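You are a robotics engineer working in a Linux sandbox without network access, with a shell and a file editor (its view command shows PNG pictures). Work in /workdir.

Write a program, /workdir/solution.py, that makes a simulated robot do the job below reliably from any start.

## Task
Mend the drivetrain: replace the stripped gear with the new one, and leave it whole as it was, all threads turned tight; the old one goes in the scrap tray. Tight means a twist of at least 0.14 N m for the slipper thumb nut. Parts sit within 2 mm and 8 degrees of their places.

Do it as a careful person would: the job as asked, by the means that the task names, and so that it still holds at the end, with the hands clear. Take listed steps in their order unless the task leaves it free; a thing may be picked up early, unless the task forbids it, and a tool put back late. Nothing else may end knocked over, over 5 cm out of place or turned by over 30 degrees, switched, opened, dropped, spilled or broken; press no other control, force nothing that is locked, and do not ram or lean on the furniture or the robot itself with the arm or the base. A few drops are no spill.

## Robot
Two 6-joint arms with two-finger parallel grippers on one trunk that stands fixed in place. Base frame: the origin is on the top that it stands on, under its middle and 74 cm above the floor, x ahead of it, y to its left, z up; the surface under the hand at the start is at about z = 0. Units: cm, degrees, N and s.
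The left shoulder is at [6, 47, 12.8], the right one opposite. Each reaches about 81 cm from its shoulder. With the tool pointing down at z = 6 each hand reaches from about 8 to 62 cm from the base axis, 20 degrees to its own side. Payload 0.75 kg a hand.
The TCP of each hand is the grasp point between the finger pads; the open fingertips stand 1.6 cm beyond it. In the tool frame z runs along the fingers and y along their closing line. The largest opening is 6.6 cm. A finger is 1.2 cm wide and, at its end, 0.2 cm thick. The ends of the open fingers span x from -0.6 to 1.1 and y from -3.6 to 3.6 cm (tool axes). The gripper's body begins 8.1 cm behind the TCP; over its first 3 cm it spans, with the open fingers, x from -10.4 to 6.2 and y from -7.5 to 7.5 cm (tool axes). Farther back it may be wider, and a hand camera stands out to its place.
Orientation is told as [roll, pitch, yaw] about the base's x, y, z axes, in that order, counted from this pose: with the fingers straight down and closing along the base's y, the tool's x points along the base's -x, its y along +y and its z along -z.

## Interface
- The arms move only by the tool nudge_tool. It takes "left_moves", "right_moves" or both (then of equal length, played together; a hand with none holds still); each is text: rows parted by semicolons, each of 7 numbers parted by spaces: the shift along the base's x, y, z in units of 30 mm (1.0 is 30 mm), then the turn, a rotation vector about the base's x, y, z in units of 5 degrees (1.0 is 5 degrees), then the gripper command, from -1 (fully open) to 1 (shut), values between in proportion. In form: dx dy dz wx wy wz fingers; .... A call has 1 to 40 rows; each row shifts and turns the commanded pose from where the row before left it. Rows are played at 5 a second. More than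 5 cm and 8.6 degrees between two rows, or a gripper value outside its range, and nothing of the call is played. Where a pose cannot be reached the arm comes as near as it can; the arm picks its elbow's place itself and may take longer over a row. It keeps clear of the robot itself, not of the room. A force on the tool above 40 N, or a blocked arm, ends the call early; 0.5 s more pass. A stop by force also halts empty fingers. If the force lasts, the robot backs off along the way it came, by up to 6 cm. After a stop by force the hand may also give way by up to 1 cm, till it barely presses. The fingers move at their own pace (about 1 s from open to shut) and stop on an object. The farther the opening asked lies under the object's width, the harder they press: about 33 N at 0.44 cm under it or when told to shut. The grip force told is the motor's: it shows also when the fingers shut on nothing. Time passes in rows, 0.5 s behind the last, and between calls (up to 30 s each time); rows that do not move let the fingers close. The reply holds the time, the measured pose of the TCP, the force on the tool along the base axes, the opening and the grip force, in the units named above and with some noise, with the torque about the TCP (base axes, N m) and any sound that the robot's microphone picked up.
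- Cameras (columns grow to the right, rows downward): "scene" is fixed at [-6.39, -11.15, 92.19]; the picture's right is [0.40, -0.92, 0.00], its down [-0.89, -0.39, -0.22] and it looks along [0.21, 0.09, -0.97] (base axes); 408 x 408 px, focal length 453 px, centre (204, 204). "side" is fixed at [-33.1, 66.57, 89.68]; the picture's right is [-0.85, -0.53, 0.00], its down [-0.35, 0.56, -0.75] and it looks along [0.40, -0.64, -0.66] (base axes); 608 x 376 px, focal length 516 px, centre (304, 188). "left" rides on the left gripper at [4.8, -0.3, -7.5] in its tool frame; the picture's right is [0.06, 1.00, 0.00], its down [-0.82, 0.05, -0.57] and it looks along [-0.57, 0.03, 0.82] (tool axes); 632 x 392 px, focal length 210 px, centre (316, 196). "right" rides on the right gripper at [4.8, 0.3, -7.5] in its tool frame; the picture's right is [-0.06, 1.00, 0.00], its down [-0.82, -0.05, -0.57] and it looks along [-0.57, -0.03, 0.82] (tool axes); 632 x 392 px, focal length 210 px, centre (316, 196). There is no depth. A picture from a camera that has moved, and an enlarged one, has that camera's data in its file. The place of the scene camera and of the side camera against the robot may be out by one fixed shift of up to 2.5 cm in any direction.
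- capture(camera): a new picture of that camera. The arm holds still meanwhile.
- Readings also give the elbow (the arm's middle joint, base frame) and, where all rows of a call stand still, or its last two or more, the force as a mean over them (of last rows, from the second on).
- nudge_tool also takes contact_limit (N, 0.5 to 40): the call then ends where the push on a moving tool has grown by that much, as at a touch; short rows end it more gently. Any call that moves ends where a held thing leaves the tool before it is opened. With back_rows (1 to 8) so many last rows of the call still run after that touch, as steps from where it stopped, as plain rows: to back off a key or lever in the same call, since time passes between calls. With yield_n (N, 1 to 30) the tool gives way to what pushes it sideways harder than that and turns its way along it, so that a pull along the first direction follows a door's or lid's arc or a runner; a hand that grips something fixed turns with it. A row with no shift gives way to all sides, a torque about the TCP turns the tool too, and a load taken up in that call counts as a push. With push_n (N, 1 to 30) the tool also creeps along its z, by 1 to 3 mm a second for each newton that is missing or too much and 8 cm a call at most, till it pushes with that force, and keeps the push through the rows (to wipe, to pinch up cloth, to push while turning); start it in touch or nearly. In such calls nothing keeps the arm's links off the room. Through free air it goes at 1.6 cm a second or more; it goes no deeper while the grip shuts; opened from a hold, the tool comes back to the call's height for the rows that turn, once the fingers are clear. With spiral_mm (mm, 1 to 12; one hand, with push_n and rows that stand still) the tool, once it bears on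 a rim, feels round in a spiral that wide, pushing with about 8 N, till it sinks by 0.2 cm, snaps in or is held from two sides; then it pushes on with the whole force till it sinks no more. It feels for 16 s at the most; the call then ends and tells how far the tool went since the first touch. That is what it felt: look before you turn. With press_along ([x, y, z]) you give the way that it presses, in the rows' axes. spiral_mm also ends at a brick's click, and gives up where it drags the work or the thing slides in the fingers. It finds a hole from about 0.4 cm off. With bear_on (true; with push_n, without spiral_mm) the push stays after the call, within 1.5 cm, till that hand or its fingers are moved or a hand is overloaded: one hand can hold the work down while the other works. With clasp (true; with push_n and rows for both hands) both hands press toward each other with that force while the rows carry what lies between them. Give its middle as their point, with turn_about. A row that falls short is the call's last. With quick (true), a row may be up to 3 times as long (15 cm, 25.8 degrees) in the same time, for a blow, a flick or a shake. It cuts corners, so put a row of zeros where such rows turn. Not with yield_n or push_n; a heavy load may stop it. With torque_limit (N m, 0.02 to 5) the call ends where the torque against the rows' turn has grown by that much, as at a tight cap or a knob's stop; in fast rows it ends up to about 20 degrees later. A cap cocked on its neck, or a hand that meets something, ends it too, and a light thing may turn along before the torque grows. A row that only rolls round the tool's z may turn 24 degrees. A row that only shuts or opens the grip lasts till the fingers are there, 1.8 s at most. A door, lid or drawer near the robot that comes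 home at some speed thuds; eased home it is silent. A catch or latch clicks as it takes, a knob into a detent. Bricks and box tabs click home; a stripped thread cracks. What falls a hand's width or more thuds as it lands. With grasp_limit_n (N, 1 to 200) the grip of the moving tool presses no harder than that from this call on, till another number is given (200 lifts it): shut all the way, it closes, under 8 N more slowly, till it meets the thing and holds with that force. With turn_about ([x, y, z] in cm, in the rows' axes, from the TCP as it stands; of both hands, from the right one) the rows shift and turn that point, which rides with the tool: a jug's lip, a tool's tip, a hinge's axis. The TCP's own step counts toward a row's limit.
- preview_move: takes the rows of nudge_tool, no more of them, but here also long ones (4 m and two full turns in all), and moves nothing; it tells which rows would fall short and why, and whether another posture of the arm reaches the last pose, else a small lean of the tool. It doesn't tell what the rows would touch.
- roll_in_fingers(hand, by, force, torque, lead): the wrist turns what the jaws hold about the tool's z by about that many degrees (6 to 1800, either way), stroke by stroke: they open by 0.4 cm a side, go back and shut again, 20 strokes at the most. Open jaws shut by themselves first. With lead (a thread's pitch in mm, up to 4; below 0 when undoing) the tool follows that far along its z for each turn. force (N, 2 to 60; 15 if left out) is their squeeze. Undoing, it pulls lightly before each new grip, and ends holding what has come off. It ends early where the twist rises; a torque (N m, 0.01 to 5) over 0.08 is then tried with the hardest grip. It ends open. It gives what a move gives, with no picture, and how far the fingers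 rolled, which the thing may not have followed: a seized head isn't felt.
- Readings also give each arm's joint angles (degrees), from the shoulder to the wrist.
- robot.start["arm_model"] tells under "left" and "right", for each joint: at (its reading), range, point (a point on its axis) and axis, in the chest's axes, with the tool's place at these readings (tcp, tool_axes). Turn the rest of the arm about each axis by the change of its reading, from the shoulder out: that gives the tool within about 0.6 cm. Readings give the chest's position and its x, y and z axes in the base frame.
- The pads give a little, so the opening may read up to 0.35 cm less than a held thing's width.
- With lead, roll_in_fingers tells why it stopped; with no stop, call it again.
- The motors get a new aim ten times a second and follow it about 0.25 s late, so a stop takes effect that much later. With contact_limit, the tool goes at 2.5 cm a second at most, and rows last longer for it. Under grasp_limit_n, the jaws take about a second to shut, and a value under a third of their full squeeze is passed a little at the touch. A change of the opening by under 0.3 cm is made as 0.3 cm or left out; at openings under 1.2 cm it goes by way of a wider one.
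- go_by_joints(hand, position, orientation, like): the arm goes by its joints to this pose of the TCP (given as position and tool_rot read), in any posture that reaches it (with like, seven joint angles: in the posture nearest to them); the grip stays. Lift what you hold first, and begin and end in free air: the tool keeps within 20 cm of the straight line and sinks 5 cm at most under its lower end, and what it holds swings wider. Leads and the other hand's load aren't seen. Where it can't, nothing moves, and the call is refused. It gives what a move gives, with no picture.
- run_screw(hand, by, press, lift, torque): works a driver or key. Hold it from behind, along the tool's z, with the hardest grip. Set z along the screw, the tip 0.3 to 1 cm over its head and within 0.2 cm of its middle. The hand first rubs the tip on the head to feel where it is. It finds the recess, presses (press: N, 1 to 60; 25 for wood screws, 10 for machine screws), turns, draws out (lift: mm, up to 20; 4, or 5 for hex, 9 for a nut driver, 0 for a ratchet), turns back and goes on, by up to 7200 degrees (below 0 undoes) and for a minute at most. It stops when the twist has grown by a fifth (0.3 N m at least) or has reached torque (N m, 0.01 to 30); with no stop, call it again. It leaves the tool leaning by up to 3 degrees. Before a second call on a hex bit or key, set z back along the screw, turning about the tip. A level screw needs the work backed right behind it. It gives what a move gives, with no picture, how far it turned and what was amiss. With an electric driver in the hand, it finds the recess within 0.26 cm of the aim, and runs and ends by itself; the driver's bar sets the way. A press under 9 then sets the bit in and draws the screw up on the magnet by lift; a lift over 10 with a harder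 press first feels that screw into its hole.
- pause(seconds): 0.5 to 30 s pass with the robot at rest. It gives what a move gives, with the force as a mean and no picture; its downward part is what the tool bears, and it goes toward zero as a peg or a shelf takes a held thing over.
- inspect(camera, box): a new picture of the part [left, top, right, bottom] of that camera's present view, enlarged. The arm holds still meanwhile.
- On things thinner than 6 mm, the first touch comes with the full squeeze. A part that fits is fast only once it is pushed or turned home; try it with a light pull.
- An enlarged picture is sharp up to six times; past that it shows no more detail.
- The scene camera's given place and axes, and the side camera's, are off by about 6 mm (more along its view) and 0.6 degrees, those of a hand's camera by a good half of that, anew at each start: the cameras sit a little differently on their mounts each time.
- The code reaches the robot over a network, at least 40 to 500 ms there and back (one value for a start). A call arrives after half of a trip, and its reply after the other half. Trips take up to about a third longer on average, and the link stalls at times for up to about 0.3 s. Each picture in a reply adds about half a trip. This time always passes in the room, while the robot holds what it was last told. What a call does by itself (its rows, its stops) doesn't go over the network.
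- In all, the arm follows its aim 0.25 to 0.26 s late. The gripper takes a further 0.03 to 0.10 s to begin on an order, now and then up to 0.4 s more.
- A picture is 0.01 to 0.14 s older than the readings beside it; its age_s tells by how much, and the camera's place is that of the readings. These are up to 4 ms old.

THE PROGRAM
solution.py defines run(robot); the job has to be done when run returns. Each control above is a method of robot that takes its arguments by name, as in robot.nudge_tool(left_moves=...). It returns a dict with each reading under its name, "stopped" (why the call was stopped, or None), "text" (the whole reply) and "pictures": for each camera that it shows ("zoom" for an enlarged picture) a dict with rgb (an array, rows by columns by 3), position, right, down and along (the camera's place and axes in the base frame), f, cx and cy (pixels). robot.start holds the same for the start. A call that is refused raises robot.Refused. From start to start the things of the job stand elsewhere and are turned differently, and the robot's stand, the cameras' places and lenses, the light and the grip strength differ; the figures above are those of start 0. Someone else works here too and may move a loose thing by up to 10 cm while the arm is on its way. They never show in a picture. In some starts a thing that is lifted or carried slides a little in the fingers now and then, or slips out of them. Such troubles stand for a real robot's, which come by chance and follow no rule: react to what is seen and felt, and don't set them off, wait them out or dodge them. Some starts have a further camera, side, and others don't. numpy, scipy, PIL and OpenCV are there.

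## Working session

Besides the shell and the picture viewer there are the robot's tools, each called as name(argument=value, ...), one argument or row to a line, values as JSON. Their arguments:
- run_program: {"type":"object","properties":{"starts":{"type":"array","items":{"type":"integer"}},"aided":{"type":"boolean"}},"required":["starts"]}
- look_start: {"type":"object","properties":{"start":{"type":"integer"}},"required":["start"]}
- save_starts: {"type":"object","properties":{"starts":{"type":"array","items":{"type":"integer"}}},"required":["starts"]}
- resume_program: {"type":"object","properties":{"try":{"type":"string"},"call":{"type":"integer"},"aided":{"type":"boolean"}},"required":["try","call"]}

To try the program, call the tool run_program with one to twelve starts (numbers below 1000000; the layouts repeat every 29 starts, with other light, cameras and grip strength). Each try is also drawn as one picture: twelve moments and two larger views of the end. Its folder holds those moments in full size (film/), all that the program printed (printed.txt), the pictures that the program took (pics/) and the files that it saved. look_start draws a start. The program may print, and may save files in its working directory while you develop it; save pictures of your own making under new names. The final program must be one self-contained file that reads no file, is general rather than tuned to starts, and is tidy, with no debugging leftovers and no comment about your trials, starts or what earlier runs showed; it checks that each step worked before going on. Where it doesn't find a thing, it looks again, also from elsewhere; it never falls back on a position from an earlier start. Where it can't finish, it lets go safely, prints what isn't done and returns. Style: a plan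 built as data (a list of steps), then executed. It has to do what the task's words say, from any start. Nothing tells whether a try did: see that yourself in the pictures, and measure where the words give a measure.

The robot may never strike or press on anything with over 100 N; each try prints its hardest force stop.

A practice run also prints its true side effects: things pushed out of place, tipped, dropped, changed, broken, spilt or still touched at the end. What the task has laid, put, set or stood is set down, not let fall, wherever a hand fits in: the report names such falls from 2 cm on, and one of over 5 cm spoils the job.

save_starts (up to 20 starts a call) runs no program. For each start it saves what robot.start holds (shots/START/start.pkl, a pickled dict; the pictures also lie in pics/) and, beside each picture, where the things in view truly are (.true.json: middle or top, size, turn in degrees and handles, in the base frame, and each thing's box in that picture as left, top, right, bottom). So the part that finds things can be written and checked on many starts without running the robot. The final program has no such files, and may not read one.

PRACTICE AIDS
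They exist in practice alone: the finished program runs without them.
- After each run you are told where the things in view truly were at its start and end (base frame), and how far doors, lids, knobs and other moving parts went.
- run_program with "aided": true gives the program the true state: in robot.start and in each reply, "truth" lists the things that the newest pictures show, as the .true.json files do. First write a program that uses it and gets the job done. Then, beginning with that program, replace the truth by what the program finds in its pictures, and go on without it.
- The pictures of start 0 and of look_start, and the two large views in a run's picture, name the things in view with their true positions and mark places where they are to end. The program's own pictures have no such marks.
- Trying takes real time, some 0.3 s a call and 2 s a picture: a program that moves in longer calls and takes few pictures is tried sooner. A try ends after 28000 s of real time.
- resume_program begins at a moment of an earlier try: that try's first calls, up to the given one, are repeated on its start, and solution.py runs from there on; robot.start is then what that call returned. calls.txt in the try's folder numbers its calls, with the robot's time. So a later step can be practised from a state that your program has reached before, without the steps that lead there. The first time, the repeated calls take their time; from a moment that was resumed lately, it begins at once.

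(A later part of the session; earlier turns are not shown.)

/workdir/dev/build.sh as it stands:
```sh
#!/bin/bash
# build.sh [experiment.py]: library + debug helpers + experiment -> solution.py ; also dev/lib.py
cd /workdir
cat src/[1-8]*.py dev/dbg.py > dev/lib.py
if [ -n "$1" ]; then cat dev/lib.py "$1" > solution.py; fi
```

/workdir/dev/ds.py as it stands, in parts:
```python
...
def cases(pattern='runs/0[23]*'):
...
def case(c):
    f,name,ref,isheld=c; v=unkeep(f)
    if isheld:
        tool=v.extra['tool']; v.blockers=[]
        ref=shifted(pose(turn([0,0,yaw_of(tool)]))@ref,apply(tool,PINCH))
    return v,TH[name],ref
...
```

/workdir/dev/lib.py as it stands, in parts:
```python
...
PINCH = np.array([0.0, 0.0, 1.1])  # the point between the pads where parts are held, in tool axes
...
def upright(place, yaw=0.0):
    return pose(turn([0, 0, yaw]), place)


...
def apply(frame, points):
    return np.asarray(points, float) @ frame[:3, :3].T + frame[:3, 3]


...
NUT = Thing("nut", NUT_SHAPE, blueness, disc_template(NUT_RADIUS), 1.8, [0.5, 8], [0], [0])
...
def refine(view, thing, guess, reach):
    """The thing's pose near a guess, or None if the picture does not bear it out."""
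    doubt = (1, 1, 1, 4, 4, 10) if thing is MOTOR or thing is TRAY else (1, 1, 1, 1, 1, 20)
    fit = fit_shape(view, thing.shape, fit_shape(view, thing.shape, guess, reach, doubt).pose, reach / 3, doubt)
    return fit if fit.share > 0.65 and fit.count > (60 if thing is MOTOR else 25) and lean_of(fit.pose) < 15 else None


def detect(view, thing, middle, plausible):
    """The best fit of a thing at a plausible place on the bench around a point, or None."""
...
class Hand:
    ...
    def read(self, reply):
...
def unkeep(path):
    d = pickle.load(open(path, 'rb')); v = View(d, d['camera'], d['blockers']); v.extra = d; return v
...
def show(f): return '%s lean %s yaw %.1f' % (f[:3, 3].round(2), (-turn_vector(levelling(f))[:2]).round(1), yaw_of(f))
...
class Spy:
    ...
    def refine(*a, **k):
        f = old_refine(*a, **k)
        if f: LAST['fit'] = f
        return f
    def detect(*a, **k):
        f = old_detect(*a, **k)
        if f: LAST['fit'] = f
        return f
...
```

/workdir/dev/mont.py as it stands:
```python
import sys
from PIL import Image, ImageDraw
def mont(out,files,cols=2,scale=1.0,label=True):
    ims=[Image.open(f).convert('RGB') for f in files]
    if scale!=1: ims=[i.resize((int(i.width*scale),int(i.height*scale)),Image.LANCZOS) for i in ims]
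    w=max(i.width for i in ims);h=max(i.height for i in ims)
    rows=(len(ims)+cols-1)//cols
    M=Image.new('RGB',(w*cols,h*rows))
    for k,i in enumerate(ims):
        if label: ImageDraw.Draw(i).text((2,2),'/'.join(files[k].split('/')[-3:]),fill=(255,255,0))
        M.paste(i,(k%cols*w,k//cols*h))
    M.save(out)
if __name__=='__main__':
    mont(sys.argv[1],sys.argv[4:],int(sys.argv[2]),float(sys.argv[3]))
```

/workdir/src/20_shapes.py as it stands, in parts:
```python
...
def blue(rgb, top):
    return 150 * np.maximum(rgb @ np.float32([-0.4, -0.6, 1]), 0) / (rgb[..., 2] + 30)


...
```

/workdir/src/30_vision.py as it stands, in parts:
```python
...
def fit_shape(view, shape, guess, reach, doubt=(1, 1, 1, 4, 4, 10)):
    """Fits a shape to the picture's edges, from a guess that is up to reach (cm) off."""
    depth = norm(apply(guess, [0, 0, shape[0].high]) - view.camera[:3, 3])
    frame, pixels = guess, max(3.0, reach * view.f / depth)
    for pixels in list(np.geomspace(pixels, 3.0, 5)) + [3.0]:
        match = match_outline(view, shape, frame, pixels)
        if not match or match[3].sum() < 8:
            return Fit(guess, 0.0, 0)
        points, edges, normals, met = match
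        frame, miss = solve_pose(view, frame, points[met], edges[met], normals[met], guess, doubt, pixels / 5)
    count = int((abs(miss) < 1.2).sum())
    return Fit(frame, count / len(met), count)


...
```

View /workdir/dev/m.png

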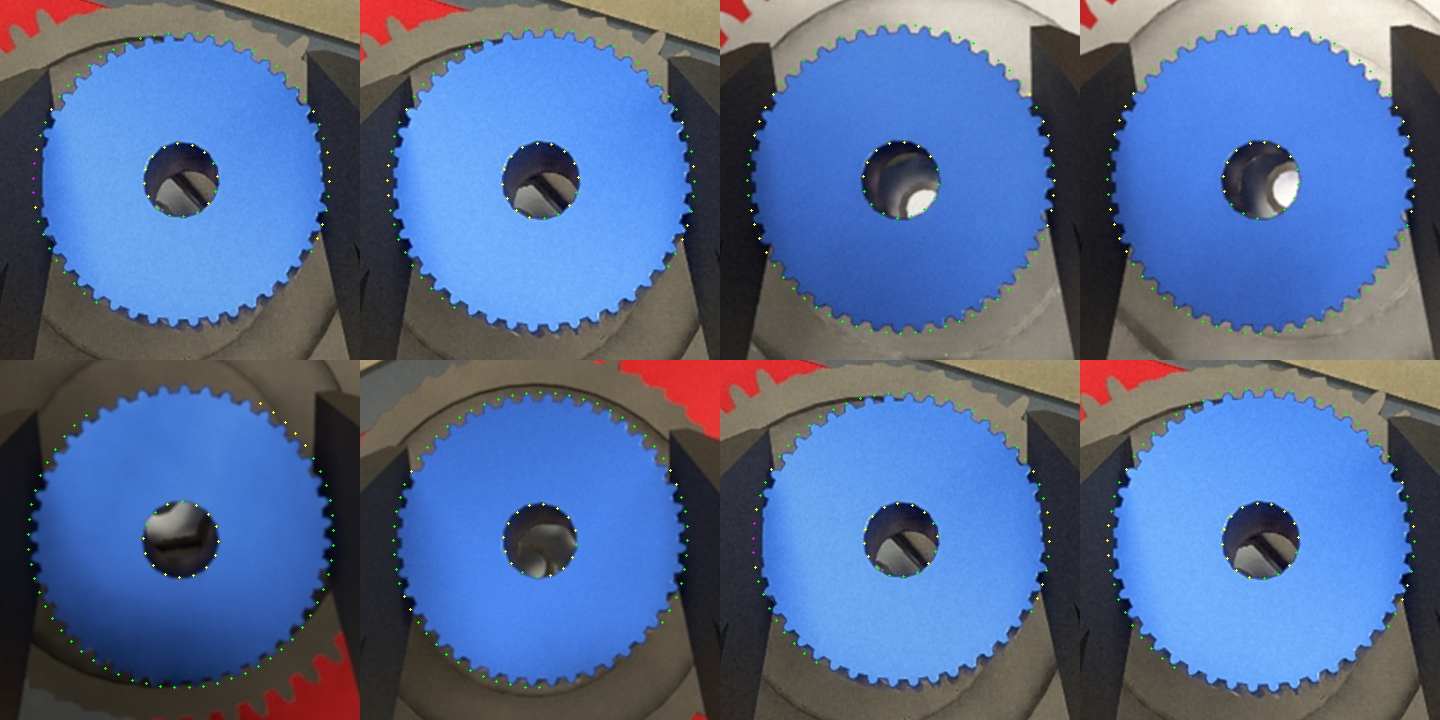

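```bash
cd /workdir; python3 - <<'E'
p='/workdir/src/20_shapes.py'; s=open(p).read()
s=s.replace("return 150 * np.maximum(rgb @ np.float32([-0.4, -0.6, 1]), 0) / (rgb[..., 2] + 30)","return np.maximum(rgb @ np.float32([-0.8, -1.2, 2]), 0)")
open(p,'w').write(s)
p='/workdir/src/30_vision.py'; s=open(p).read()
s=s.replace("count = int((abs(miss) < 1.2).sum())","count = int((abs(miss) < max(1.2, 0.02 * view.f / depth)).sum())")
open(p,'w').write(s)
E
dev/build.sh;  OMP_NUM_THREADS=1 python3 dev/t2.py nut; cat > dev/t4.py <<'E'
from ds import *
for c in cases():
    if c[1]=='scrap tray':
        v,th,ref=case(c); f=detect(v,th,v.extra['tool'][:2,3],lambda p:True) if c[0].endswith('w.pkl') else refine(v,th,ref,0.6)
        print(c[0],show(ref),'->',f and (show(f.pose),round(f.share,2)))
for f in ('runs/031_start0/v064_rz.pkl','runs/031_start10/v024_rz.pkl'):
    v=unkeep(f); v.blockers=[]; tool=v.extra['tool']
    for yaw in (0,10,20,33):
        fit=refine(v,NUT,upright(apply(tool,PINCH)+[0.05,0,-1.0],yaw),0.4); print(fit.share,show(fit.pose))
E
python3 dev/t4.py
```

```text
('nut', False) own 68 none 0 off>.1 0 mean [0.001 0.001 0.001 0.993] sd [0.003 0.003 0.008 0.011] share5% 0.97
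('nut', False) blue 68 none 0 off>.1 0 mean [ 0.005 -0.003 -0.031  1.   ] sd [0.003 0.004 0.041 0.   ] share5% 1.0
('nut', True) own 172 none 4 off>.1 0 mean [ 0.001  0.    -0.001  0.921] sd [0.003 0.004 0.009 0.07 ] share5% 0.8
('nut', True) blue 172 none 0 off>.1 0 mean [ 0.003  0.    -0.012  0.957] sd [0.007 0.005 0.044 0.046] share5% 0.87
runs/026_start0/v023_rw.pkl [ 16.23 -23.5    0.2 ] lean [-0. -0.] yaw 112.5 -> ('[ 15.85 -23.31   0.39] lean [1.  0.8] yaw 112.4', 1.0)
runs/026_start0/v030_rz.pkl [ 15.82 -23.37   0.34] lean [-0. -0.] yaw 112.2 -> ('[ 15.72 -23.34   0.35] lean [0.1 0.4] yaw 112.2', 1.0)
runs/026_start0/v031_rz.pkl [ 15.97 -23.36   0.3 ] lean [-0. -0.] yaw 111.6 -> ('[ 16.02 -23.36   0.3 ] lean [ 0.  -0.3] yaw 111.6', 1.0)
runs/026_start15/v029_rw.pkl [ 11.71 -26.04   0.2 ] lean [-0. -0.] yaw 57.6 -> ('[ 11.07 -26.24  -0.34] lean [-4.9 -2.4] yaw 59.2', 1.0)
runs/026_start9/v023_rw.pkl [ 13.08 -26.65   0.37] lean [-0. -0.] yaw 67.7 -> ('[ 12.2  -25.86   0.43] lean [-0.9 -1.5] yaw 68.9', 0.97)
runs/026_start9/v030_rz.pkl [ 12.61 -26.26   0.59] lean [-0. -0.] yaw 67.5 -> ('[ 12.72 -26.36   0.57] lean [-0.4 -0.5] yaw 67.5', 1.0)
runs/026_start9/v031_rz.pkl [ 12.67 -26.21   0.52] lean [-0. -0.] yaw 67.0 -> ('[ 12.72 -26.26   0.51] lean [-0.3 -0.3] yaw 67.0', 1.0)
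runs/031_start0/v002_rw.pkl [ 15.28 -22.4    0.89] lean [-0. -0.] yaw 114.5 -> ('[ 15.82 -24.22  -0.09] lean [ 0.1 -0.2] yaw 113.6', 0.99)
runs/031_start0/v031_rz.pkl [ 15.5  -23.47   0.23] lean [-0. -0.] yaw 112.6 -> ('[ 15.5  -23.53   0.23] lean [-0.2 -0. ] yaw 112.6', 1.0)
runs/031_start0/v032_rz.pkl [ 15.64 -23.45   0.21] lean [-0. -0.] yaw 112.1 -> ('[ 15.64 -23.46   0.21] lean [-0.1 -0. ] yaw 112.1', 1.0)
runs/031_start10/v002_rw.pkl [ 13.66 -24.97  -2.58] lean [-0. -0.] yaw 163.0 -> ('[ 13.15 -25.88   0.29] lean [ 0.7 -0.3] yaw 73.1', 1.0)
runs/031_start15/v002_rw.pkl [ 11.84 -23.07  -2.07] lean [-0. -0.] yaw 56.2 -> ('[  9.47 -25.46  -0.07] lean [ 0.7 -0.7] yaw 58.0', 1.0)
runs/031_start15/v039_rw.pkl [ 10.1  -24.96  -2.62] lean [-0. -0.] yaw 148.0 -> ('[ 10.03 -26.03   0.21] lean [-0.6 -2.1] yaw 58.2', 1.0)
runs/031_start15/v042_rz.pkl [ 10.12 -24.73  -2.91] lean [-0. -0.] yaw 148.0 -> None
runs/031_start15/v044_rw.pkl [ 10.85 -26.06   0.07] lean [-0. -0.] yaw 58.3 -> ('[ 10.99 -25.78   0.06] lean [ 1.1 -0.6] yaw 58.3', 1.0)
runs/031_start15/v045_rz.pkl [ 10.86 -25.96   0.1 ] lean [-0. -0.] yaw 58.3 -> ('[ 10.87 -25.95   0.1 ] lean [ 0.1 -0.1] yaw 58.3', 1.0)
runs/031_start16/v002_rw.pkl [ 12.94 -23.9   -1.75] lean [-0. -0.] yaw 7.5 -> ('[26.71 -0.34 -1.07] lean [-2.  -5.8] yaw 95.7', 0.74)
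runs/031_start21/v002_rw.pkl [  9.42 -24.36  -2.35] lean [-0. -0.] yaw 4.1 -> ('[  8.64 -26.05  -3.42] lean [4.2 3.6] yaw 1.9', 0.89)
runs/031_start5/v002_rw.pkl [ 11.95 -25.96  -2.65] lean [-0. -0.] yaw 163.3 -> ('[ 11.78 -26.83   0.01] lean [ 0.7 -0.4] yaw 73.2', 1.0)
0.9491525423728814 [18.52 -0.32 10.09] lean [0.1 0.8] yaw -0.1
0.9333333333333333 [18.53 -0.32 10.09] lean [0.2 0.8] yaw 10.0
0.9333333333333333 [18.52 -0.32 10.1 ] lean [0.1 0.9] yaw 20.2
0.9333333333333333 [18.53 -0.32 10.09] lean [0.2 0.7] yaw 32.9
0.9428571428571428 [16.18 -4.16 10.96] lean [ 0.3 -0.3] yaw 0.0
0.9130434782608695 [16.18 -4.16 10.96] lean [ 0.2 -0.2] yaw 10.0
0.9130434782608695 [16.18 -4.16 10.96] lean [ 0.2 -0.2] yaw 20.0
0.9264705882352942 [16.18 -4.16 10.96] lean [ 0.2 -0.1] yaw 33.0
```

```bash
cd /workdir; grep -vE "^   go|  see .* motor|  grasp nut|gap r|stroke" runs/031_start15/printed.txt | cut -c1-200 | awk '/twist/ && !/mot\[/ {n++; if (n%6) next} {print}' | head -150
```

```text
===== seat_cameras c8 t11 mot[11.7, -4.4, 4.5] y-87 t0 sli[11.6, -2.8, 9.2] y-87 t0 str[11.6, -2.8, 8.0] y-87 t0 new[11.0, 16.1, 1.9] y-79 t0
  see v002 r scrap tray [ 11.84 -23.07  -2.07] lean [-0. -0.] yaw 56.2 share 0.93 99 tilt [ 5.7 -5.5]
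LEAFLET [29.25 -7.    0.  ] lean [-0. -0.] yaw 6.0
===== survey c14 t19 
c37 t62 twist -95 r [11.964 -2.914  9.841] yaw -65.2 lean 23.4 J1 74.7 F [ 3. 13. -1.] Mz 0.01 gap 3.97 
c55 t97 twist -95 r [11.862 -2.963 10.001] yaw -64.8 lean 23.5 J1 74.8 F [ 4. 12. -2.] Mz 0.07 gap 3.99 
c74 t134 twist -94 r [11.847 -2.889  9.978] yaw -65.2 lean 23.1 J1 75.0 F [ 3. 13. -1.] Mz 0.04 gap 3.99 
c92 t170 twist -95 r [12.091 -2.853 10.052] yaw -65.1 lean 23.6 J1 74.6 F [ 4. 12. -1.] Mz 0.03 gap 3.97 
c110 t206 twist -94 r [11.892 -2.89  10.099] yaw -65.0 lean 23.2 J1 74.8 F [ 4. 13. -0.] Mz 0.03 gap 3.99 
c128 t242 twist -95 r [12.016 -2.907 10.189] yaw -65.0 lean 23.2 J1 74.8 F [ 4. 13. -2.] Mz 0.04 gap 3.99 
  !! c146 stopped in row 9 (right hand): the held thing left the tool; the commanded pose is now the measured one None []
c146 t277 rise 1.70 r [11.786 -2.64  11.575] yaw 30.0 lean 24.0 J1 74.1 F [1. 0. 0.] Mz -0.03 gap 0.0 
c149 t283 twist -95 r [11.9   -2.753 11.598] yaw -65.1 lean 23.1 J1 74.9 F [ 4. 14. -1.] Mz 0.03 gap 3.99 
  !! c155 stopped in row 9 (right hand): the held thing left the tool; the commanded pose is now the measured one None []
c155 t295 rise 1.70 r [11.756 -2.704 11.808] yaw 29.8 lean 24.1 J1 73.8 F [3. 9. 4.] Mz 0.06 gap 0.0 sli[11.6, -2.8, 9.6] y101 t0
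  !! c164 stopped in row 9 (right hand): the held thing left the tool; the commanded pose is now the measured one None []
c164 t313 rise 1.70 r [11.99  -2.637 11.547] yaw 29.7 lean 23.5 J1 73.7 F [ 3. 10.  2.] Mz 0.06 gap 0.0 
  !! c165 stopped in row 1 (right hand): the held thing left the tool; the commanded pose is now the measured one None []
c173 t330 rise 1.70 r [11.758 -2.777 11.798] yaw 29.6 lean 24.0 J1 73.9 F [-1. -1. -6.] Mz -0.03 gap 2.02 sli[11.5, -2.7, 11.3] y-79 t0
  load v029 nut [-0.16 -0.01 -1.09] lean [-0.2  1.4] yaw -26.0 share 0.88 70 gap 1.97 
===== unscrew_nut c175 t332 
c176 t333 rise 1.57 r [11.757 -2.694 13.118] yaw 29.7 lean 24.1 J1 73.9 F [ 1.  2. -7.] Mz -0.02 gap 1.97 sli[11.5, -2.6, 12.6] y-79 t0
  load v031 nut [-0.12 -0.01 -1.29] lean [ 0.  -0.2] yaw -26.2 share 0.79 63 gap 1.95 sli[23.8, -35.0, 6.3] y-129 t4
c184 t345 step -0.15 r [ 24.043 -34.935   0.66 ] yaw -20.6 lean 24.4 J1 17.9 F [-4. -3. 31.] Mz 0.04 gap 1.97 sli[23.9, -34.9, 0.8] y-131 t3
c185 t346 step -0.15 r [ 24.044 -34.932   0.638] yaw -20.6 lean 24.4 J1 18.1 F [-7. -4. 38.] Mz -0.07 gap 1.97 
  !! c186 stopped in row 1 (right hand): the force on the tool passed its limit at 41 N (the readings are from after the stop); the commanded pose is now the measured one None []
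c186 t347 step -0.15 r [ 24.054 -34.941   0.658] yaw -20.7 lean 24.4 J1 18.1 F [-0.  0.  4.] Mz 0.01 gap 1.97 
c187 t348 sank -0.04 in 4 r [ 23.99  -34.952   0.7  ] yaw -20.7 lean 24.4 J1 18.1 F [ 2.  1. -3.] Mz -0.06 gap 1.97 
c189 t351 rise 3.00 r [ 24.021 -34.931   3.79 ] yaw -20.5 lean 24.6 J1 18.0 F [-1.  0. -8.] Mz -0.15 gap 2.96 
===== set_nut_aside c189 t351 
  grip [11.6 -2.9  8.2] -55 24 ease 0.30
c191 t355 rise 9.59 r [ 24.317 -34.828  13.216] yaw -20.6 lean 24.1 J1 18.4 F [ 0.  0. -6.] Mz -0.06 gap 6.57 
  grasp stripped gear [-0.13 -0.04 -0.44] lean [-0.  0.] yaw -35.7 gap 4.87
c199 t368 rise 2.40 r [11.732 -2.916 10.608] yaw -55.3 lean 24.1 J1 73.4 F [ 1.  4. -5.] Mz -0.01 gap 4.87 str[11.6, -2.7, 10.6] y-87 t0
  load v035 stripped gear [-0.09 -0.02 -0.51] lean [-0.4 -0.9] yaw -35.5 share 0.89 103 gap 4.87 str[11.6, -2.7, 10.6] y-87 t1
===== take_old_gear c200 t368 
  grip [ 11.8 -23.1  -1.1] -20 25 ease 0.30
c201 t370 rise 2.89 r [11.751 -2.785 13.429] yaw -55.3 lean 25.2 J1 73.4 F [ 1.  1. -7.] Mz -0.12 gap 4.87 str[11.6, -2.6, 13.5] y-87 t1
  see v037 r scrap tray WIDE NONE tilt [ 0.7 -1.8]
  see v039 r scrap tray WIDE [ 10.1  -24.96  -2.62] lean [-0. -0.] yaw 148.0 share 0.83 108 tilt [ 2.9 -0.8]
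  grip [ 10.1 -25.   -1.6] -20 25 ease 0.30
  see v041 r scrap tray WIDE NONE tilt [ 2.9 -1. ]
  see v042 r scrap tray [ 10.12 -24.73  -2.91] lean [ 0. -0.] yaw 148.0 share 0.78 101 tilt [ 3.1 -1. ]
  grip [ 10.1 -24.7  -1.9] -20 25 ease 0.30
  see v044 r scrap tray WIDE [ 10.85 -26.06   0.07] lean [-0.  0.] yaw 58.3 share 1.00 74 tilt [ 1.9 -0.7]
  see v045 r scrap tray [ 10.86 -25.96   0.1 ] lean [-0.  0.] yaw 58.3 share 1.00 88 tilt [ 1.8 -0.7]
  load v046 stripped gear [-0.1  -0.02 -0.66] lean [-1.1  0.1] yaw -37.2 share 0.84 97 gap 4.85 str[10.8, -26.0, 7.8] y-54 t1
c222 t396 step -0.15 r [ 10.192 -25.689   1.995] yaw -19.5 lean 25.3 J1 55.4 F [1. 1. 6.] Mz 0.11 gap 4.85 str[10.1, -25.6, 1.8] y-53 t2
c223 t397 step -0.15 r [ 10.184 -25.749   1.825] yaw -19.6 lean 25.3 J1 55.4 F [1. 2. 4.] Mz 0.12 gap 4.85 str[10.1, -25.6, 1.6] y-53 t1
c224 t398 step -0.15 r [ 10.165 -25.693   1.66 ] yaw -20.5 lean 25.3 J1 55.1 F [0. 1. 4.] Mz 0.02 gap 4.85 str[10.0, -25.6, 1.5] y-54 t2
c225 t399 step -0.15 r [ 10.023 -25.777   1.484] yaw -19.3 lean 25.3 J1 55.9 F [ 1. -1.  4.] Mz 0.01 gap 4.85 str[9.9, -25.7, 1.3] y-53 t1
c226 t400 step -0.15 r [ 10.05  -25.685   1.255] yaw -19.4 lean 25.3 J1 55.8 F [-1.  1.  3.] Mz 0.15 gap 4.85 str[9.9, -25.6, 1.1] y-53 t1
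c227 t401 step -0.15 r [ 10.171 -25.788   1.146] yaw -19.6 lean 25.3 J1 55.3 F [2. 3. 5.] Mz 0.14 gap 4.85 str[10.0, -25.7, 1.0] y-53 t2
c228 t402 step -0.15 r [ 10.172 -25.745   1.116] yaw -19.9 lean 25.3 J1 55.3 F [ 3. -3. 16.] Mz 0.26 gap 4.87 str[10.0, -25.6, 0.9] y-54 t1
c229 t403 step -0.15 r [ 10.162 -25.701   1.087] yaw -20.1 lean 25.3 J1 55.3 F [ 3. -4. 21.] Mz 0.3 gap 4.87 
c230 t404 sank 1.09 in 9 r [ 10.161 -25.681   1.087] yaw -20.3 lean 25.3 J1 55.3 F [ 4. -1. 13.] Mz 0.21 gap 4.87 
c232 t407 rise 3.00 r [ 10.097 -25.64    4.065] yaw -19.4 lean 25.2 J1 55.6 F [ 0.  1. -7.] Mz -0.05 gap 5.88 str[9.8, -26.1, 0.9] y-54 t0
c233 t409 rise 9.44 r [ 10.189 -25.51   13.314] yaw -19.4 lean 25.1 J1 55.7 F [ 0.  1. -6.] Mz -0.09 gap 5.88 
===== scrap_old_gear c234 t411 
  see v049 l new gear NONE tilt [-3.4  1.5]
  see v050 l new gear NONE tilt [-3.6  0.9]
c243 t424 rise 3.80 l [19.023 21.798 23.32 ] yaw -0.3 lean 20.6 J1 53.0 F [-3.  4. -5.] Mz 0.06 gap 6.59 
  see v051 l new gear [11.25 16.35  0.46] lean [ 0.1 -0.1] yaw -13.8 share 1.00 81 tilt [-3.6  0.9]
c246 t428 gap l [27.061 12.108 23.557] yaw 0.2 lean 20.1 J1 52.1 F [-9. 11. -7.] Mz 0.08 gap 6.59 
  grip [11.2 16.3  1.1] 10 36 ease 0.30
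  see v052 l new gear [11.27 16.79  0.86] lean [ 0.2 -0.1] yaw -18.6 share 0.96 111 tilt [-3.5  1.4]
  see v053 l new gear [11.16 16.92  1.01] lean [-0.2  0.4] yaw -20.9 share 1.00 116 tilt [-3.5  1.3]
  see v054 l new gear [11.08 17.    1.01] lean [-0.5  1.1] yaw -20.6 share 0.97 112 tilt [-3.5  1.4]
  see v055 l new gear [11.13 16.98  1.09] lean [-1.   1.1] yaw -20.9 share 1.00 116 tilt [-3.5  1.4]
c261 t445 gap l [11.035 17.04   1.479] yaw 10.6 lean 35.9 J1 59.7 F [1. 1. 4.] Mz 0.0 gap 4.87 new[10.9, 16.1, 1.9] y-79 t0
  grasp new gear [ 0.09 -0.08 -0.39] lean [-0.8  1.2] yaw -31.5 gap 4.87
c262 t447 rise 1.50 l [11.1   17.036  3.015] yaw 10.7 lean 34.6 J1 59.8 F [-1.  1. -7.] Mz 0.2 gap 4.87 new[11.0, 16.2, 3.5] y-79 t0
  load v056 new gear [ 0.05 -0.   -0.46] lean [-1.3  2. ] yaw -31.6 share 0.90 104 gap 4.87 
===== take_new_gear c263 t447 
  grip [12.1 -2.5  7.8] 64 34 ease -0.50
c264 t450 rise 10.48 l [11.199 16.729 13.396] yaw 10.4 lean 33.6 J1 59.9 F [-2. -1. -6.] Mz 0.14 gap 4.87 new[10.9, 16.0, 14.0] y-80 t1
c269 t456 rise 4.04 l [12.467 -2.795 17.475] yaw 64.8 lean 33.6 J1 75.1 F [ 0. -1. -7.] Mz 0.07 gap 4.87 new[12.2, -3.1, 18.5] y-28 t2
  grip [11.9 -2.6  7.9] 64 34 ease -0.72
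c276 t466 rise 4.08 l [12.207 -2.405 17.525] yaw 64.7 lean 33.6 J1 75.5 F [ 0. -1. -7.] Mz 0.12 gap 4.87 new[12.0, -2.7, 18.5] y-28 t3
  grip [11.7 -2.6  8. ] 64 34 ease -0.94
  load v064 new gear [-0.01 -0.02 -0.71] lean [-2.1 -1.2] yaw -36.6 share 0.91 105 gap 4.85 new[11.8, -2.7, 14.1] y-32 t3
  load v065 new gear [-0.03  0.01 -0.71] lean [-0.4  0.3] yaw -36.7 share 0.81 94 gap 4.85 new[11.8, -3.0, 10.2] y-27 t1
  load v067 new gear [-0.03  0.02 -0.71] lean [0.6 0.1] yaw -36.5 share 0.79 92 gap 4.85 new[11.7, -2.7, 10.1] y-27 t1
  load v069 new gear [-0.02  0.01 -0.71] lean [ 0.2 -0.1] yaw -37.3 share 0.84 98 gap 4.85 new[11.6, -2.8, 9.2] y-28 t2
c296 t488 step -0.15 l [11.741 -2.27   8.515] yaw 68.0 lean 32.8 J1 76.1 F [ 0. -2.  5.] Mz -0.14 gap 4.85 
c297 t489 step -0.15 l [11.724 -2.252  8.183] yaw 68.8 lean 32.8 J1 76.4 F [ 1. -3.  2.] Mz -0.04 gap 4.85 new[11.6, -2.8, 8.8] y-27 t2
c298 t490 step -0.15 l [11.653 -2.261  8.083] yaw 68.7 lean 32.8 J1 76.5 F [-1.  2.  3.] Mz -0.05 gap 4.85 new[11.5, -2.8, 8.7] y-27 t2
c299 t491 step -0.15 l [11.741 -2.249  7.872] yaw 68.6 lean 32.8 J1 76.3 F [-2.  2.  3.] Mz -0.08 gap 4.85 new[11.6, -2.8, 8.5] y-27 t2
c300 t492 step -0.15 l [11.719 -2.246  7.711] yaw 68.6 lean 32.8 J1 76.3 F [-1.  4.  4.] Mz -0.15 gap 4.85 new[11.6, -2.8, 8.4] y-27 t2
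c301 t493 step -0.15 l [11.738 -2.269  7.633] yaw 68.4 lean 32.8 J1 76.3 F [-0. -2.  4.] Mz -0.15 gap 4.85 new[11.6, -2.8, 8.3] y-27 t2
c302 t494 step -0.14 l [11.705 -2.29   7.38 ] yaw 68.7 lean 32.8 J1 76.2 F [-0.  0.  6.] Mz -0.13 gap 4.85 new[11.6, -2.8, 8.0] y-27 t1
c303 t495 step -0.15 l [11.719 -2.288  7.368] yaw 68.8 lean 32.8 J1 76.3 F [-1.  6.  5.] Mz -0.04 gap 4.87 
c304 t496 step -0.15 l [11.719 -2.288  7.378] yaw 68.7 lean 32.8 J1 76.3 F [-2.  6. 10.] Mz -0.11 gap 4.85 
c305 t497 sank 1.21 in 10 l [11.719 -2.287  7.367] yaw 68.7 lean 32.8 J1 76.3 F [-3.  7.  5.] Mz 0.14 gap 4.85 
c306 t499 gap l [11.804 -2.255  7.255] yaw 68.8 lean 32.8 J1 76.3 F [-0.  0.  4.] Mz -0.07 gap 6.55 new[11.6, -2.8, 8.0] y-27 t0
c307 t501 rise 3.00 l [11.975 -2.3   10.232] yaw 69.0 lean 32.5 J1 76.1 F [ 1. -1. -6.] Mz 0.09 gap 6.55 
  see v072 l new gear [11.75 -2.32  6.5 ] lean [-0.5  0.2] yaw 31.3 share 0.97 112 tilt [-2.6  1.3]
GEAR [0.02 0.02 7.54] lean [-0.2 -0.5] yaw 119.8
===== fit_new_gear c309 t501 
c310 t504 rise 3.27 l [11.972 -2.406 13.516] yaw 68.7 lean 32.9 J1 76.1 F [ 1. -1. -7.] Mz 0.12 gap 6.55 
  grip [ 23.9 -34.9   0.5] -20 28 ease 0.30
  see v073 r nut [ 24.09 -35.24   0.03] lean [-0.1  0.3] yaw -54.7 share 1.00 80 tilt [ 1.  -1.6]
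  see v074 r nut [ 23.85 -34.99   0.13] lean [-0.1  0.1] yaw -54.7 share 1.00 80 tilt [ 1.  -1.6]
  see v075 r nut [ 23.91 -34.98   0.11] lean [-0.2 -0.1] yaw -54.7 share 0.94 75 tilt [ 1.  -1.6]
  see v076 r nut [ 23.89 -34.92   0.1 ] lean [-0.3 -0.5] yaw -54.6 share 0.96 77 tilt [ 1.  -1.6]
c326 t524 rise 1.50 r [ 24.112 -34.84    2.761] yaw -20.1 lean 27.6 J1 18.1 F [ 0. -0. -8.] Mz -0.09 gap 1.97 sli[24.0, -34.8, 2.1] y-130 t0
  load v077 nut [-0.11 -0.02 -1.3 ] lean [-0.1 -0.6] yaw -34.9 share 0.66 53 gap 1.97 
===== take_nut c327 t524 
c328 t527 rise 10.74 r [ 24.321 -34.812  13.251] yaw -19.9 lean 27.7 J1 18.1 F [-0.  1. -7.] Mz -0.08 gap 1.97 sli[24.2, -34.7, 12.6] y-130 t0
  load v079 nut [-0.16  0.   -1.28] lean [0.5 1.8] yaw -34.8 share 0.75 60 gap 1.97 sli[11.9, -2.1, 11.8] y-80 t1
  load v080 nut [-0.13 -0.02 -1.33] lean [-0.3  0.3] yaw -34.9 share 0.76 61 gap 1.97 sli[11.5, -2.9, 10.5] y-80 t1
  load v082 nut [-0.12 -0.02 -1.33] lean [-0.4 -0.2] yaw -34.9 share 0.78 62 gap 1.97 sli[11.6, -2.9, 10.2] y-80 t1
c338 t537 step -0.15 r [11.788 -2.953 10.863] yaw 29.7 lean 27.7 J1 74.1 F [ 5. 21.  1.] Mz 0.07 gap 1.97 sli[11.6, -2.9, 10.1] y-80 t1
c339 t538 step -0.15 r [11.804 -2.974 10.64 ] yaw 30.1 lean 27.7 J1 74.2 F [0. 2. 0.] Mz 0.01 gap 1.97 sli[11.6, -2.9, 9.8] y-80 t3 new[11.6, -2.9, 8.0] y-27 t0
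c340 t539 step -0.15 r [11.853 -2.917 10.686] yaw 29.9 lean 27.7 J1 74.0 F [ -6. -18.  -3.] Mz -0.05 gap 1.95 sli[11.6, -2.8, 9.9] y-80 t3
c341 t540 sank 0.34 in 4 r [11.852 -2.897 10.716] yaw 29.8 lean 27.7 J1 74.0 F [ -6. -14.  -3.] Mz -0.06 gap 1.95 
c342 t544 twist -95 r [11.971 -2.887 11.107] yaw -65.1 lean 27.7 J1 75.7 F [ 4. 12. -1.] Mz 0.07 gap 1.95 sli[11.9, -2.7, 10.3] y-174 t3 new[11.6, -2.8, 8.0] y-27 t0
c344 t547 rise 1.70 r [12.01  -2.868 12.794] yaw -65.3 lean 27.7 J1 75.9 F [ 1.  2. -7.] Mz -0.09 gap 2.02 sli[11.9, -2.6, 12.0] y-174 t3
  load v084 nut [-0.14 -0.   -1.45] lean [0.1 0.2] yaw -34.9 share 0.71 57 gap 1.95 sli[11.6, -2.8, 10.6] y-79 t1
  load v086 nut [-0.14 -0.   -1.45] lean [0.  0.4] yaw -34.9 share 0.75 60 gap 1.95 sli[11.6, -2.9, 10.2] y-79 t1
c355 t560 step -0.15 r [11.856 -3.03  10.902] yaw 29.4 lean 27.0 J1 73.9 F [ 5. 19.  0.] Mz 0.05 gap 1.95 sli[11.6, -3.0, 10.0] y-79 t1
c356 t561 step -0.15 r [11.836 -3.089 10.713] yaw 29.3 lean 27.0 J1 73.9 F [1. 4. 4.] Mz 0.07 gap 1.95 sli[11.6, -3.0, 9.8] y-80 t1
c357 t562 step -0.15 r [11.823 -2.951 10.582] yaw 29.1 lean 27.0 J1 73.9 F [ 4. 10. 11.] Mz 0.12 gap 1.95 mot[11.7, -4.5, 4.5] y-87 t0 sli[11.6, -2.9, 9.7] y-79 t0 new[11.6, -2.9, 8.0] y-27 t0
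c358 t563 step -0.15 r [11.821 -2.947 10.582] yaw 29.0 lean 27.0 J1 73.8 F [-0. -1.  6.] Mz 0.05 gap 1.95 
c359 t564 step -0.15 r [11.821 -2.947 10.572] yaw 29.0 lean 27.0 J1 73.8 F [ -4. -14.   4.] Mz -0.04 gap 1.95 
c360 t565 sank 0.51 in 6 r [11.821 -2.95  10.573] yaw 29.0 lean 27.0 J1 73.8 F [ -4. -14.   1.] Mz -0.12 gap 1.95 
  !! c363 stopped in row 7 (right hand): the held thing left the tool; the commanded pose is now the measured one None []
c363 t572 rise 1.70 r [11.917 -2.82  12.168] yaw -65.2 lean 27.0 J1 76.2 F [-1. -3. -2.] Mz -0.03 gap 0.0 
===== start_nut c365 t575 
c372 t587 twist -24 r [11.532 -2.926  9.932] yaw -41.7 lean 28.2 J1 72.2 F [ 6. 21. -7.] Mz 0.06 gap 1.95 sli[11.6, -2.9, 9.6] y120 t0
c373 t589 twist -23 r [11.807 -3.017  9.939] yaw -65.5 lean 28.2 J1 75.4 F [ 5. 22. -7.] Mz -0.03 gap 1.97 mot[11.9, -4.6, 4.5] y-89 t0 sli[11.8, -3.0, 9.6] y97 t0 new[11.9, -3.0, 8.0] y-29 t0
c384 t609 twist 95 r [12.317 -3.023 10.359] yaw 29.5 lean 26.8 J1 73.7 F [ -5. -15.  -3.] Mz -0.05 gap 3.97 
c397 t629 twist -24 r [11.977 -3.13  10.034] yaw 6.7 lean 28.2 J1 71.4 F [ 5. 17. -1.] Mz 0.14 gap 1.97 sli[11.8, -3.0, 9.6] y-104 t0
c407 t646 twist -24 r [11.99  -3.141 10.135] yaw -17.7 lean 27.9 J1 70.5 F [ 6. 17. -0.] Mz 0.17 gap 1.97 sli[11.8, -3.0, 9.6] y142 t0
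c417 t663 twist -24 r [11.942 -3.171 10.074] yaw -41.3 lean 28.5 J1 71.6 F [ 5. 18. -3.] Mz 0.14 gap 1.97 sli[11.8, -3.0, 9.5] y29 t0
c427 t680 twist -23 r [11.98  -3.076  9.889] yaw -65.3 lean 28.2 J1 75.2 F [ 5. 22. -7.] Mz 0.0 gap 1.97 mot[12.0, -4.7, 4.5] y-91 t0 sli[12.0, -3.1, 9.5] y-85 t0 new[12.1, -3.1, 8.0] y-30 t0
c429 t684 twist 95 r [12.285 -3.136 10.18 ] yaw 29.5 lean 27.0 J1 73.7 F [ -4. -16.  -2.] Mz -0.09 gap 3.97 
c443 t706 twist -24 r [12.181 -3.253  9.991] yaw 6.1 lean 28.5 J1 70.7 F [ 6. 18.  0.] Mz 0.13 gap 1.97 sli[12.0, -3.1, 9.5] y165 t0
c453 t723 twist -24 r [12.102 -3.249  9.975] yaw -18.0 lean 27.8 J1 70.3 F [ 6. 18. -2.] Mz 0.14 gap 1.97 sli[12.0, -3.1, 9.5] y52 t0
c463 t740 twist -24 r [12.165 -3.294 10.022] yaw -41.7 lean 27.8 J1 71.2 F [ 5. 14. -1.] Mz 0.06 gap 1.97 sli[12.0, -3.1, 9.4] y-61 t0
c476 t759 twist -24 r [12.042 -3.13   9.927] yaw -65.2 lean 27.8 J1 75.2 F [ 4. 23. -1.] Mz -0.03 gap 1.97 sli[12.0, -3.1, 9.4] y-174 t0
c487 t779 twist 95 r [12.524 -3.193 10.16 ] yaw 29.3 lean 27.0 J1 73.3 F [ -4. -15.  -2.] Mz -0.1 gap 3.99 
c500 t800 twist -24 r [12.001 -3.285  9.797] yaw 6.9 lean 28.6 J1 71.1 F [ 4. 18. -2.] Mz 0.11 gap 1.97 sli[12.1, -3.1, 9.4] y-15 t0
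c503 t805 twist -24 r [12.233 -3.282  9.731] yaw -65.5 lean 28.6 J1 74.8 F [ 5. 23. -8.] Mz 0.04 gap 1.97 mot[12.2, -4.9, 4.5] y-92 t0 sli[12.2, -3.3, 9.4] y-85 t0 new[12.3, -3.3, 8.0] y-32 t0
c512 t820 twist -23 r [12.159 -3.322  9.558] yaw -41.7 lean 28.0 J1 70.9 F [ 5. 20. -6.] Mz 0.1 gap 1.97 sli[12.3, -3.3, 9.3] y-153 t0
c513 t822 twist -23 r [12.376 -3.38   9.538] yaw -65.7 lean 28.0 J1 74.5 F [ 4. 23. -8.] Mz 0.06 gap 1.97 mot[12.3, -5.0, 4.5] y-93 t0 sli[12.4, -3.4, 9.3] y-176 t0 new[12.4, -3.4, 8.0] y-33 t0
c524 t842 twist 95 r [12.948 -3.32  10.338] yaw 29.1 lean 26.7 J1 73.0 F [ -5. -16.  -2.] Mz -0.1 gap 3.99 
c531 t852 twist -23 r [12.542 -3.48   9.471] yaw -65.5 lean 28.7 J1 74.2 F [ 4. 21. -8.] Mz 0.07 gap 1.97 mot[12.4, -5.1, 4.5] y-95 t0 sli[12.6, -3.5, 9.3] y5 t0 new[12.6, -3.5, 8.0] y-35 t0
c538 t864 twist -24 r [12.462 -3.623  9.6  ] yaw -17.6 lean 28.5 J1 69.5 F [ 4. 18. -4.] Mz 0.1 gap 1.97 sli[12.6, -3.5, 9.3] y-40 t0
c540 t867 twist -23 r [12.679 -3.624  9.58 ] yaw -65.1 lean 28.5 J1 73.9 F [ 5. 21. -7.] Mz 0.04 gap 1.97 mot[12.5, -5.2, 4.5] y-96 t0 sli[12.7, -3.6, 9.3] y-85 t0 new[12.7, -3.6, 8.0] y-35 t0
```

```bash
cd /workdir; sed -n '/===== take_new_gear/,/load v065/p' runs/031_start15/printed.txt | cut -c1-200; python3 dev/mont.py dev/m.png 3 0.7 runs/031_start15/v05[789]*.jpg runs/031_start15/v06[0-5]*.jpg
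```

```text
===== take_new_gear c263 t447 
  grip [12.1 -2.5  7.8] 64 34 ease -0.50
c264 t450 rise 10.48 l [11.199 16.729 13.396] yaw 10.4 lean 33.6 J1 59.9 F [-2. -1. -6.] Mz 0.14 gap 4.87 new[10.9, 16.0, 14.0] y-80 t1
   go l [12.3 -1.9 14.4] in 1.0 n 2  [-0.29  0.1   0.04  0.07  0.33 -0.  ]
  see v058 l motor unit WIDE NONE tilt [-3.   2.2]
c269 t456 rise 4.04 l [12.467 -2.795 17.475] yaw 64.8 lean 33.6 J1 75.1 F [ 0. -1. -7.] Mz 0.07 gap 4.87 new[12.2, -3.1, 18.5] y-28 t2
   go l [21.6  4.  21.9] in 1.0 n 1  [-0.04  0.33 -0.36 -0.31 -1.62 -0.2 ]
  see v059 l motor unit [11.89 -2.58 -0.61] lean [ 0. -0.] yaw -87.4 share 1.00 126 tilt [-3.8  1.7]
  grip [11.9 -2.6  7.9] 64 34 ease -0.72
   go l [12.2 -2.  18.4] in 1.0 n 1  [ 0.25 -0.21  0.05 -2.17 -0.12  0.55]
   go l [12.2 -2.  14.4] in 1.0 n 1  [-0.07 -0.17  0.08 -0.13  0.36 -0.08]
  see v061 l motor unit WIDE NONE tilt [-3.1  2.8]
c276 t466 rise 4.08 l [12.207 -2.405 17.525] yaw 64.7 lean 33.6 J1 75.5 F [ 0. -1. -7.] Mz 0.12 gap 4.87 new[12.0, -2.7, 18.5] y-28 t3
   go l [21.6  4.  21.9] in 1.0 n 1  [-0.18  0.26 -0.19 -0.27 -1.16 -0.32]
  see v062 l motor unit [11.74 -2.6  -0.5 ] lean [ 0. -0.] yaw -87.2 share 0.95 127 tilt [-3.8  2.2]
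  grip [11.7 -2.6  8. ] 64 34 ease -0.94
   go l [12.  -2.  18.4] in 1.0 n 1  [ 0.42 -0.19  0.02 -2.09  0.02  0.49]
   go l [12.  -2.  14.4] in 1.0 n 1  [-0.25 -0.34  0.06 -0.21  0.14  0.02]
  see v063 l motor unit [11.82 -2.37 -0.95] lean [-0.  0.] yaw -88.3 share 1.00 71 tilt [-2.6  1.5]
  load v064 new gear [-0.01 -0.02 -0.71] lean [-2.1 -1.2] yaw -36.6 share 0.91 105 gap 4.85 new[11.8, -2.7, 14.1] y-32 t3
   go l [12.1 -1.8 10.4] in 0.12 n 1  [-0.05  0.07 -0.05  0.23  0.28  0.08]
  load v065 new gear [-0.03  0.01 -0.71] lean [-0.4  0.3] yaw -36.7 share 0.81 94 gap 4.85 new[11.8, -3.0, 10.2] y-27 t1
```

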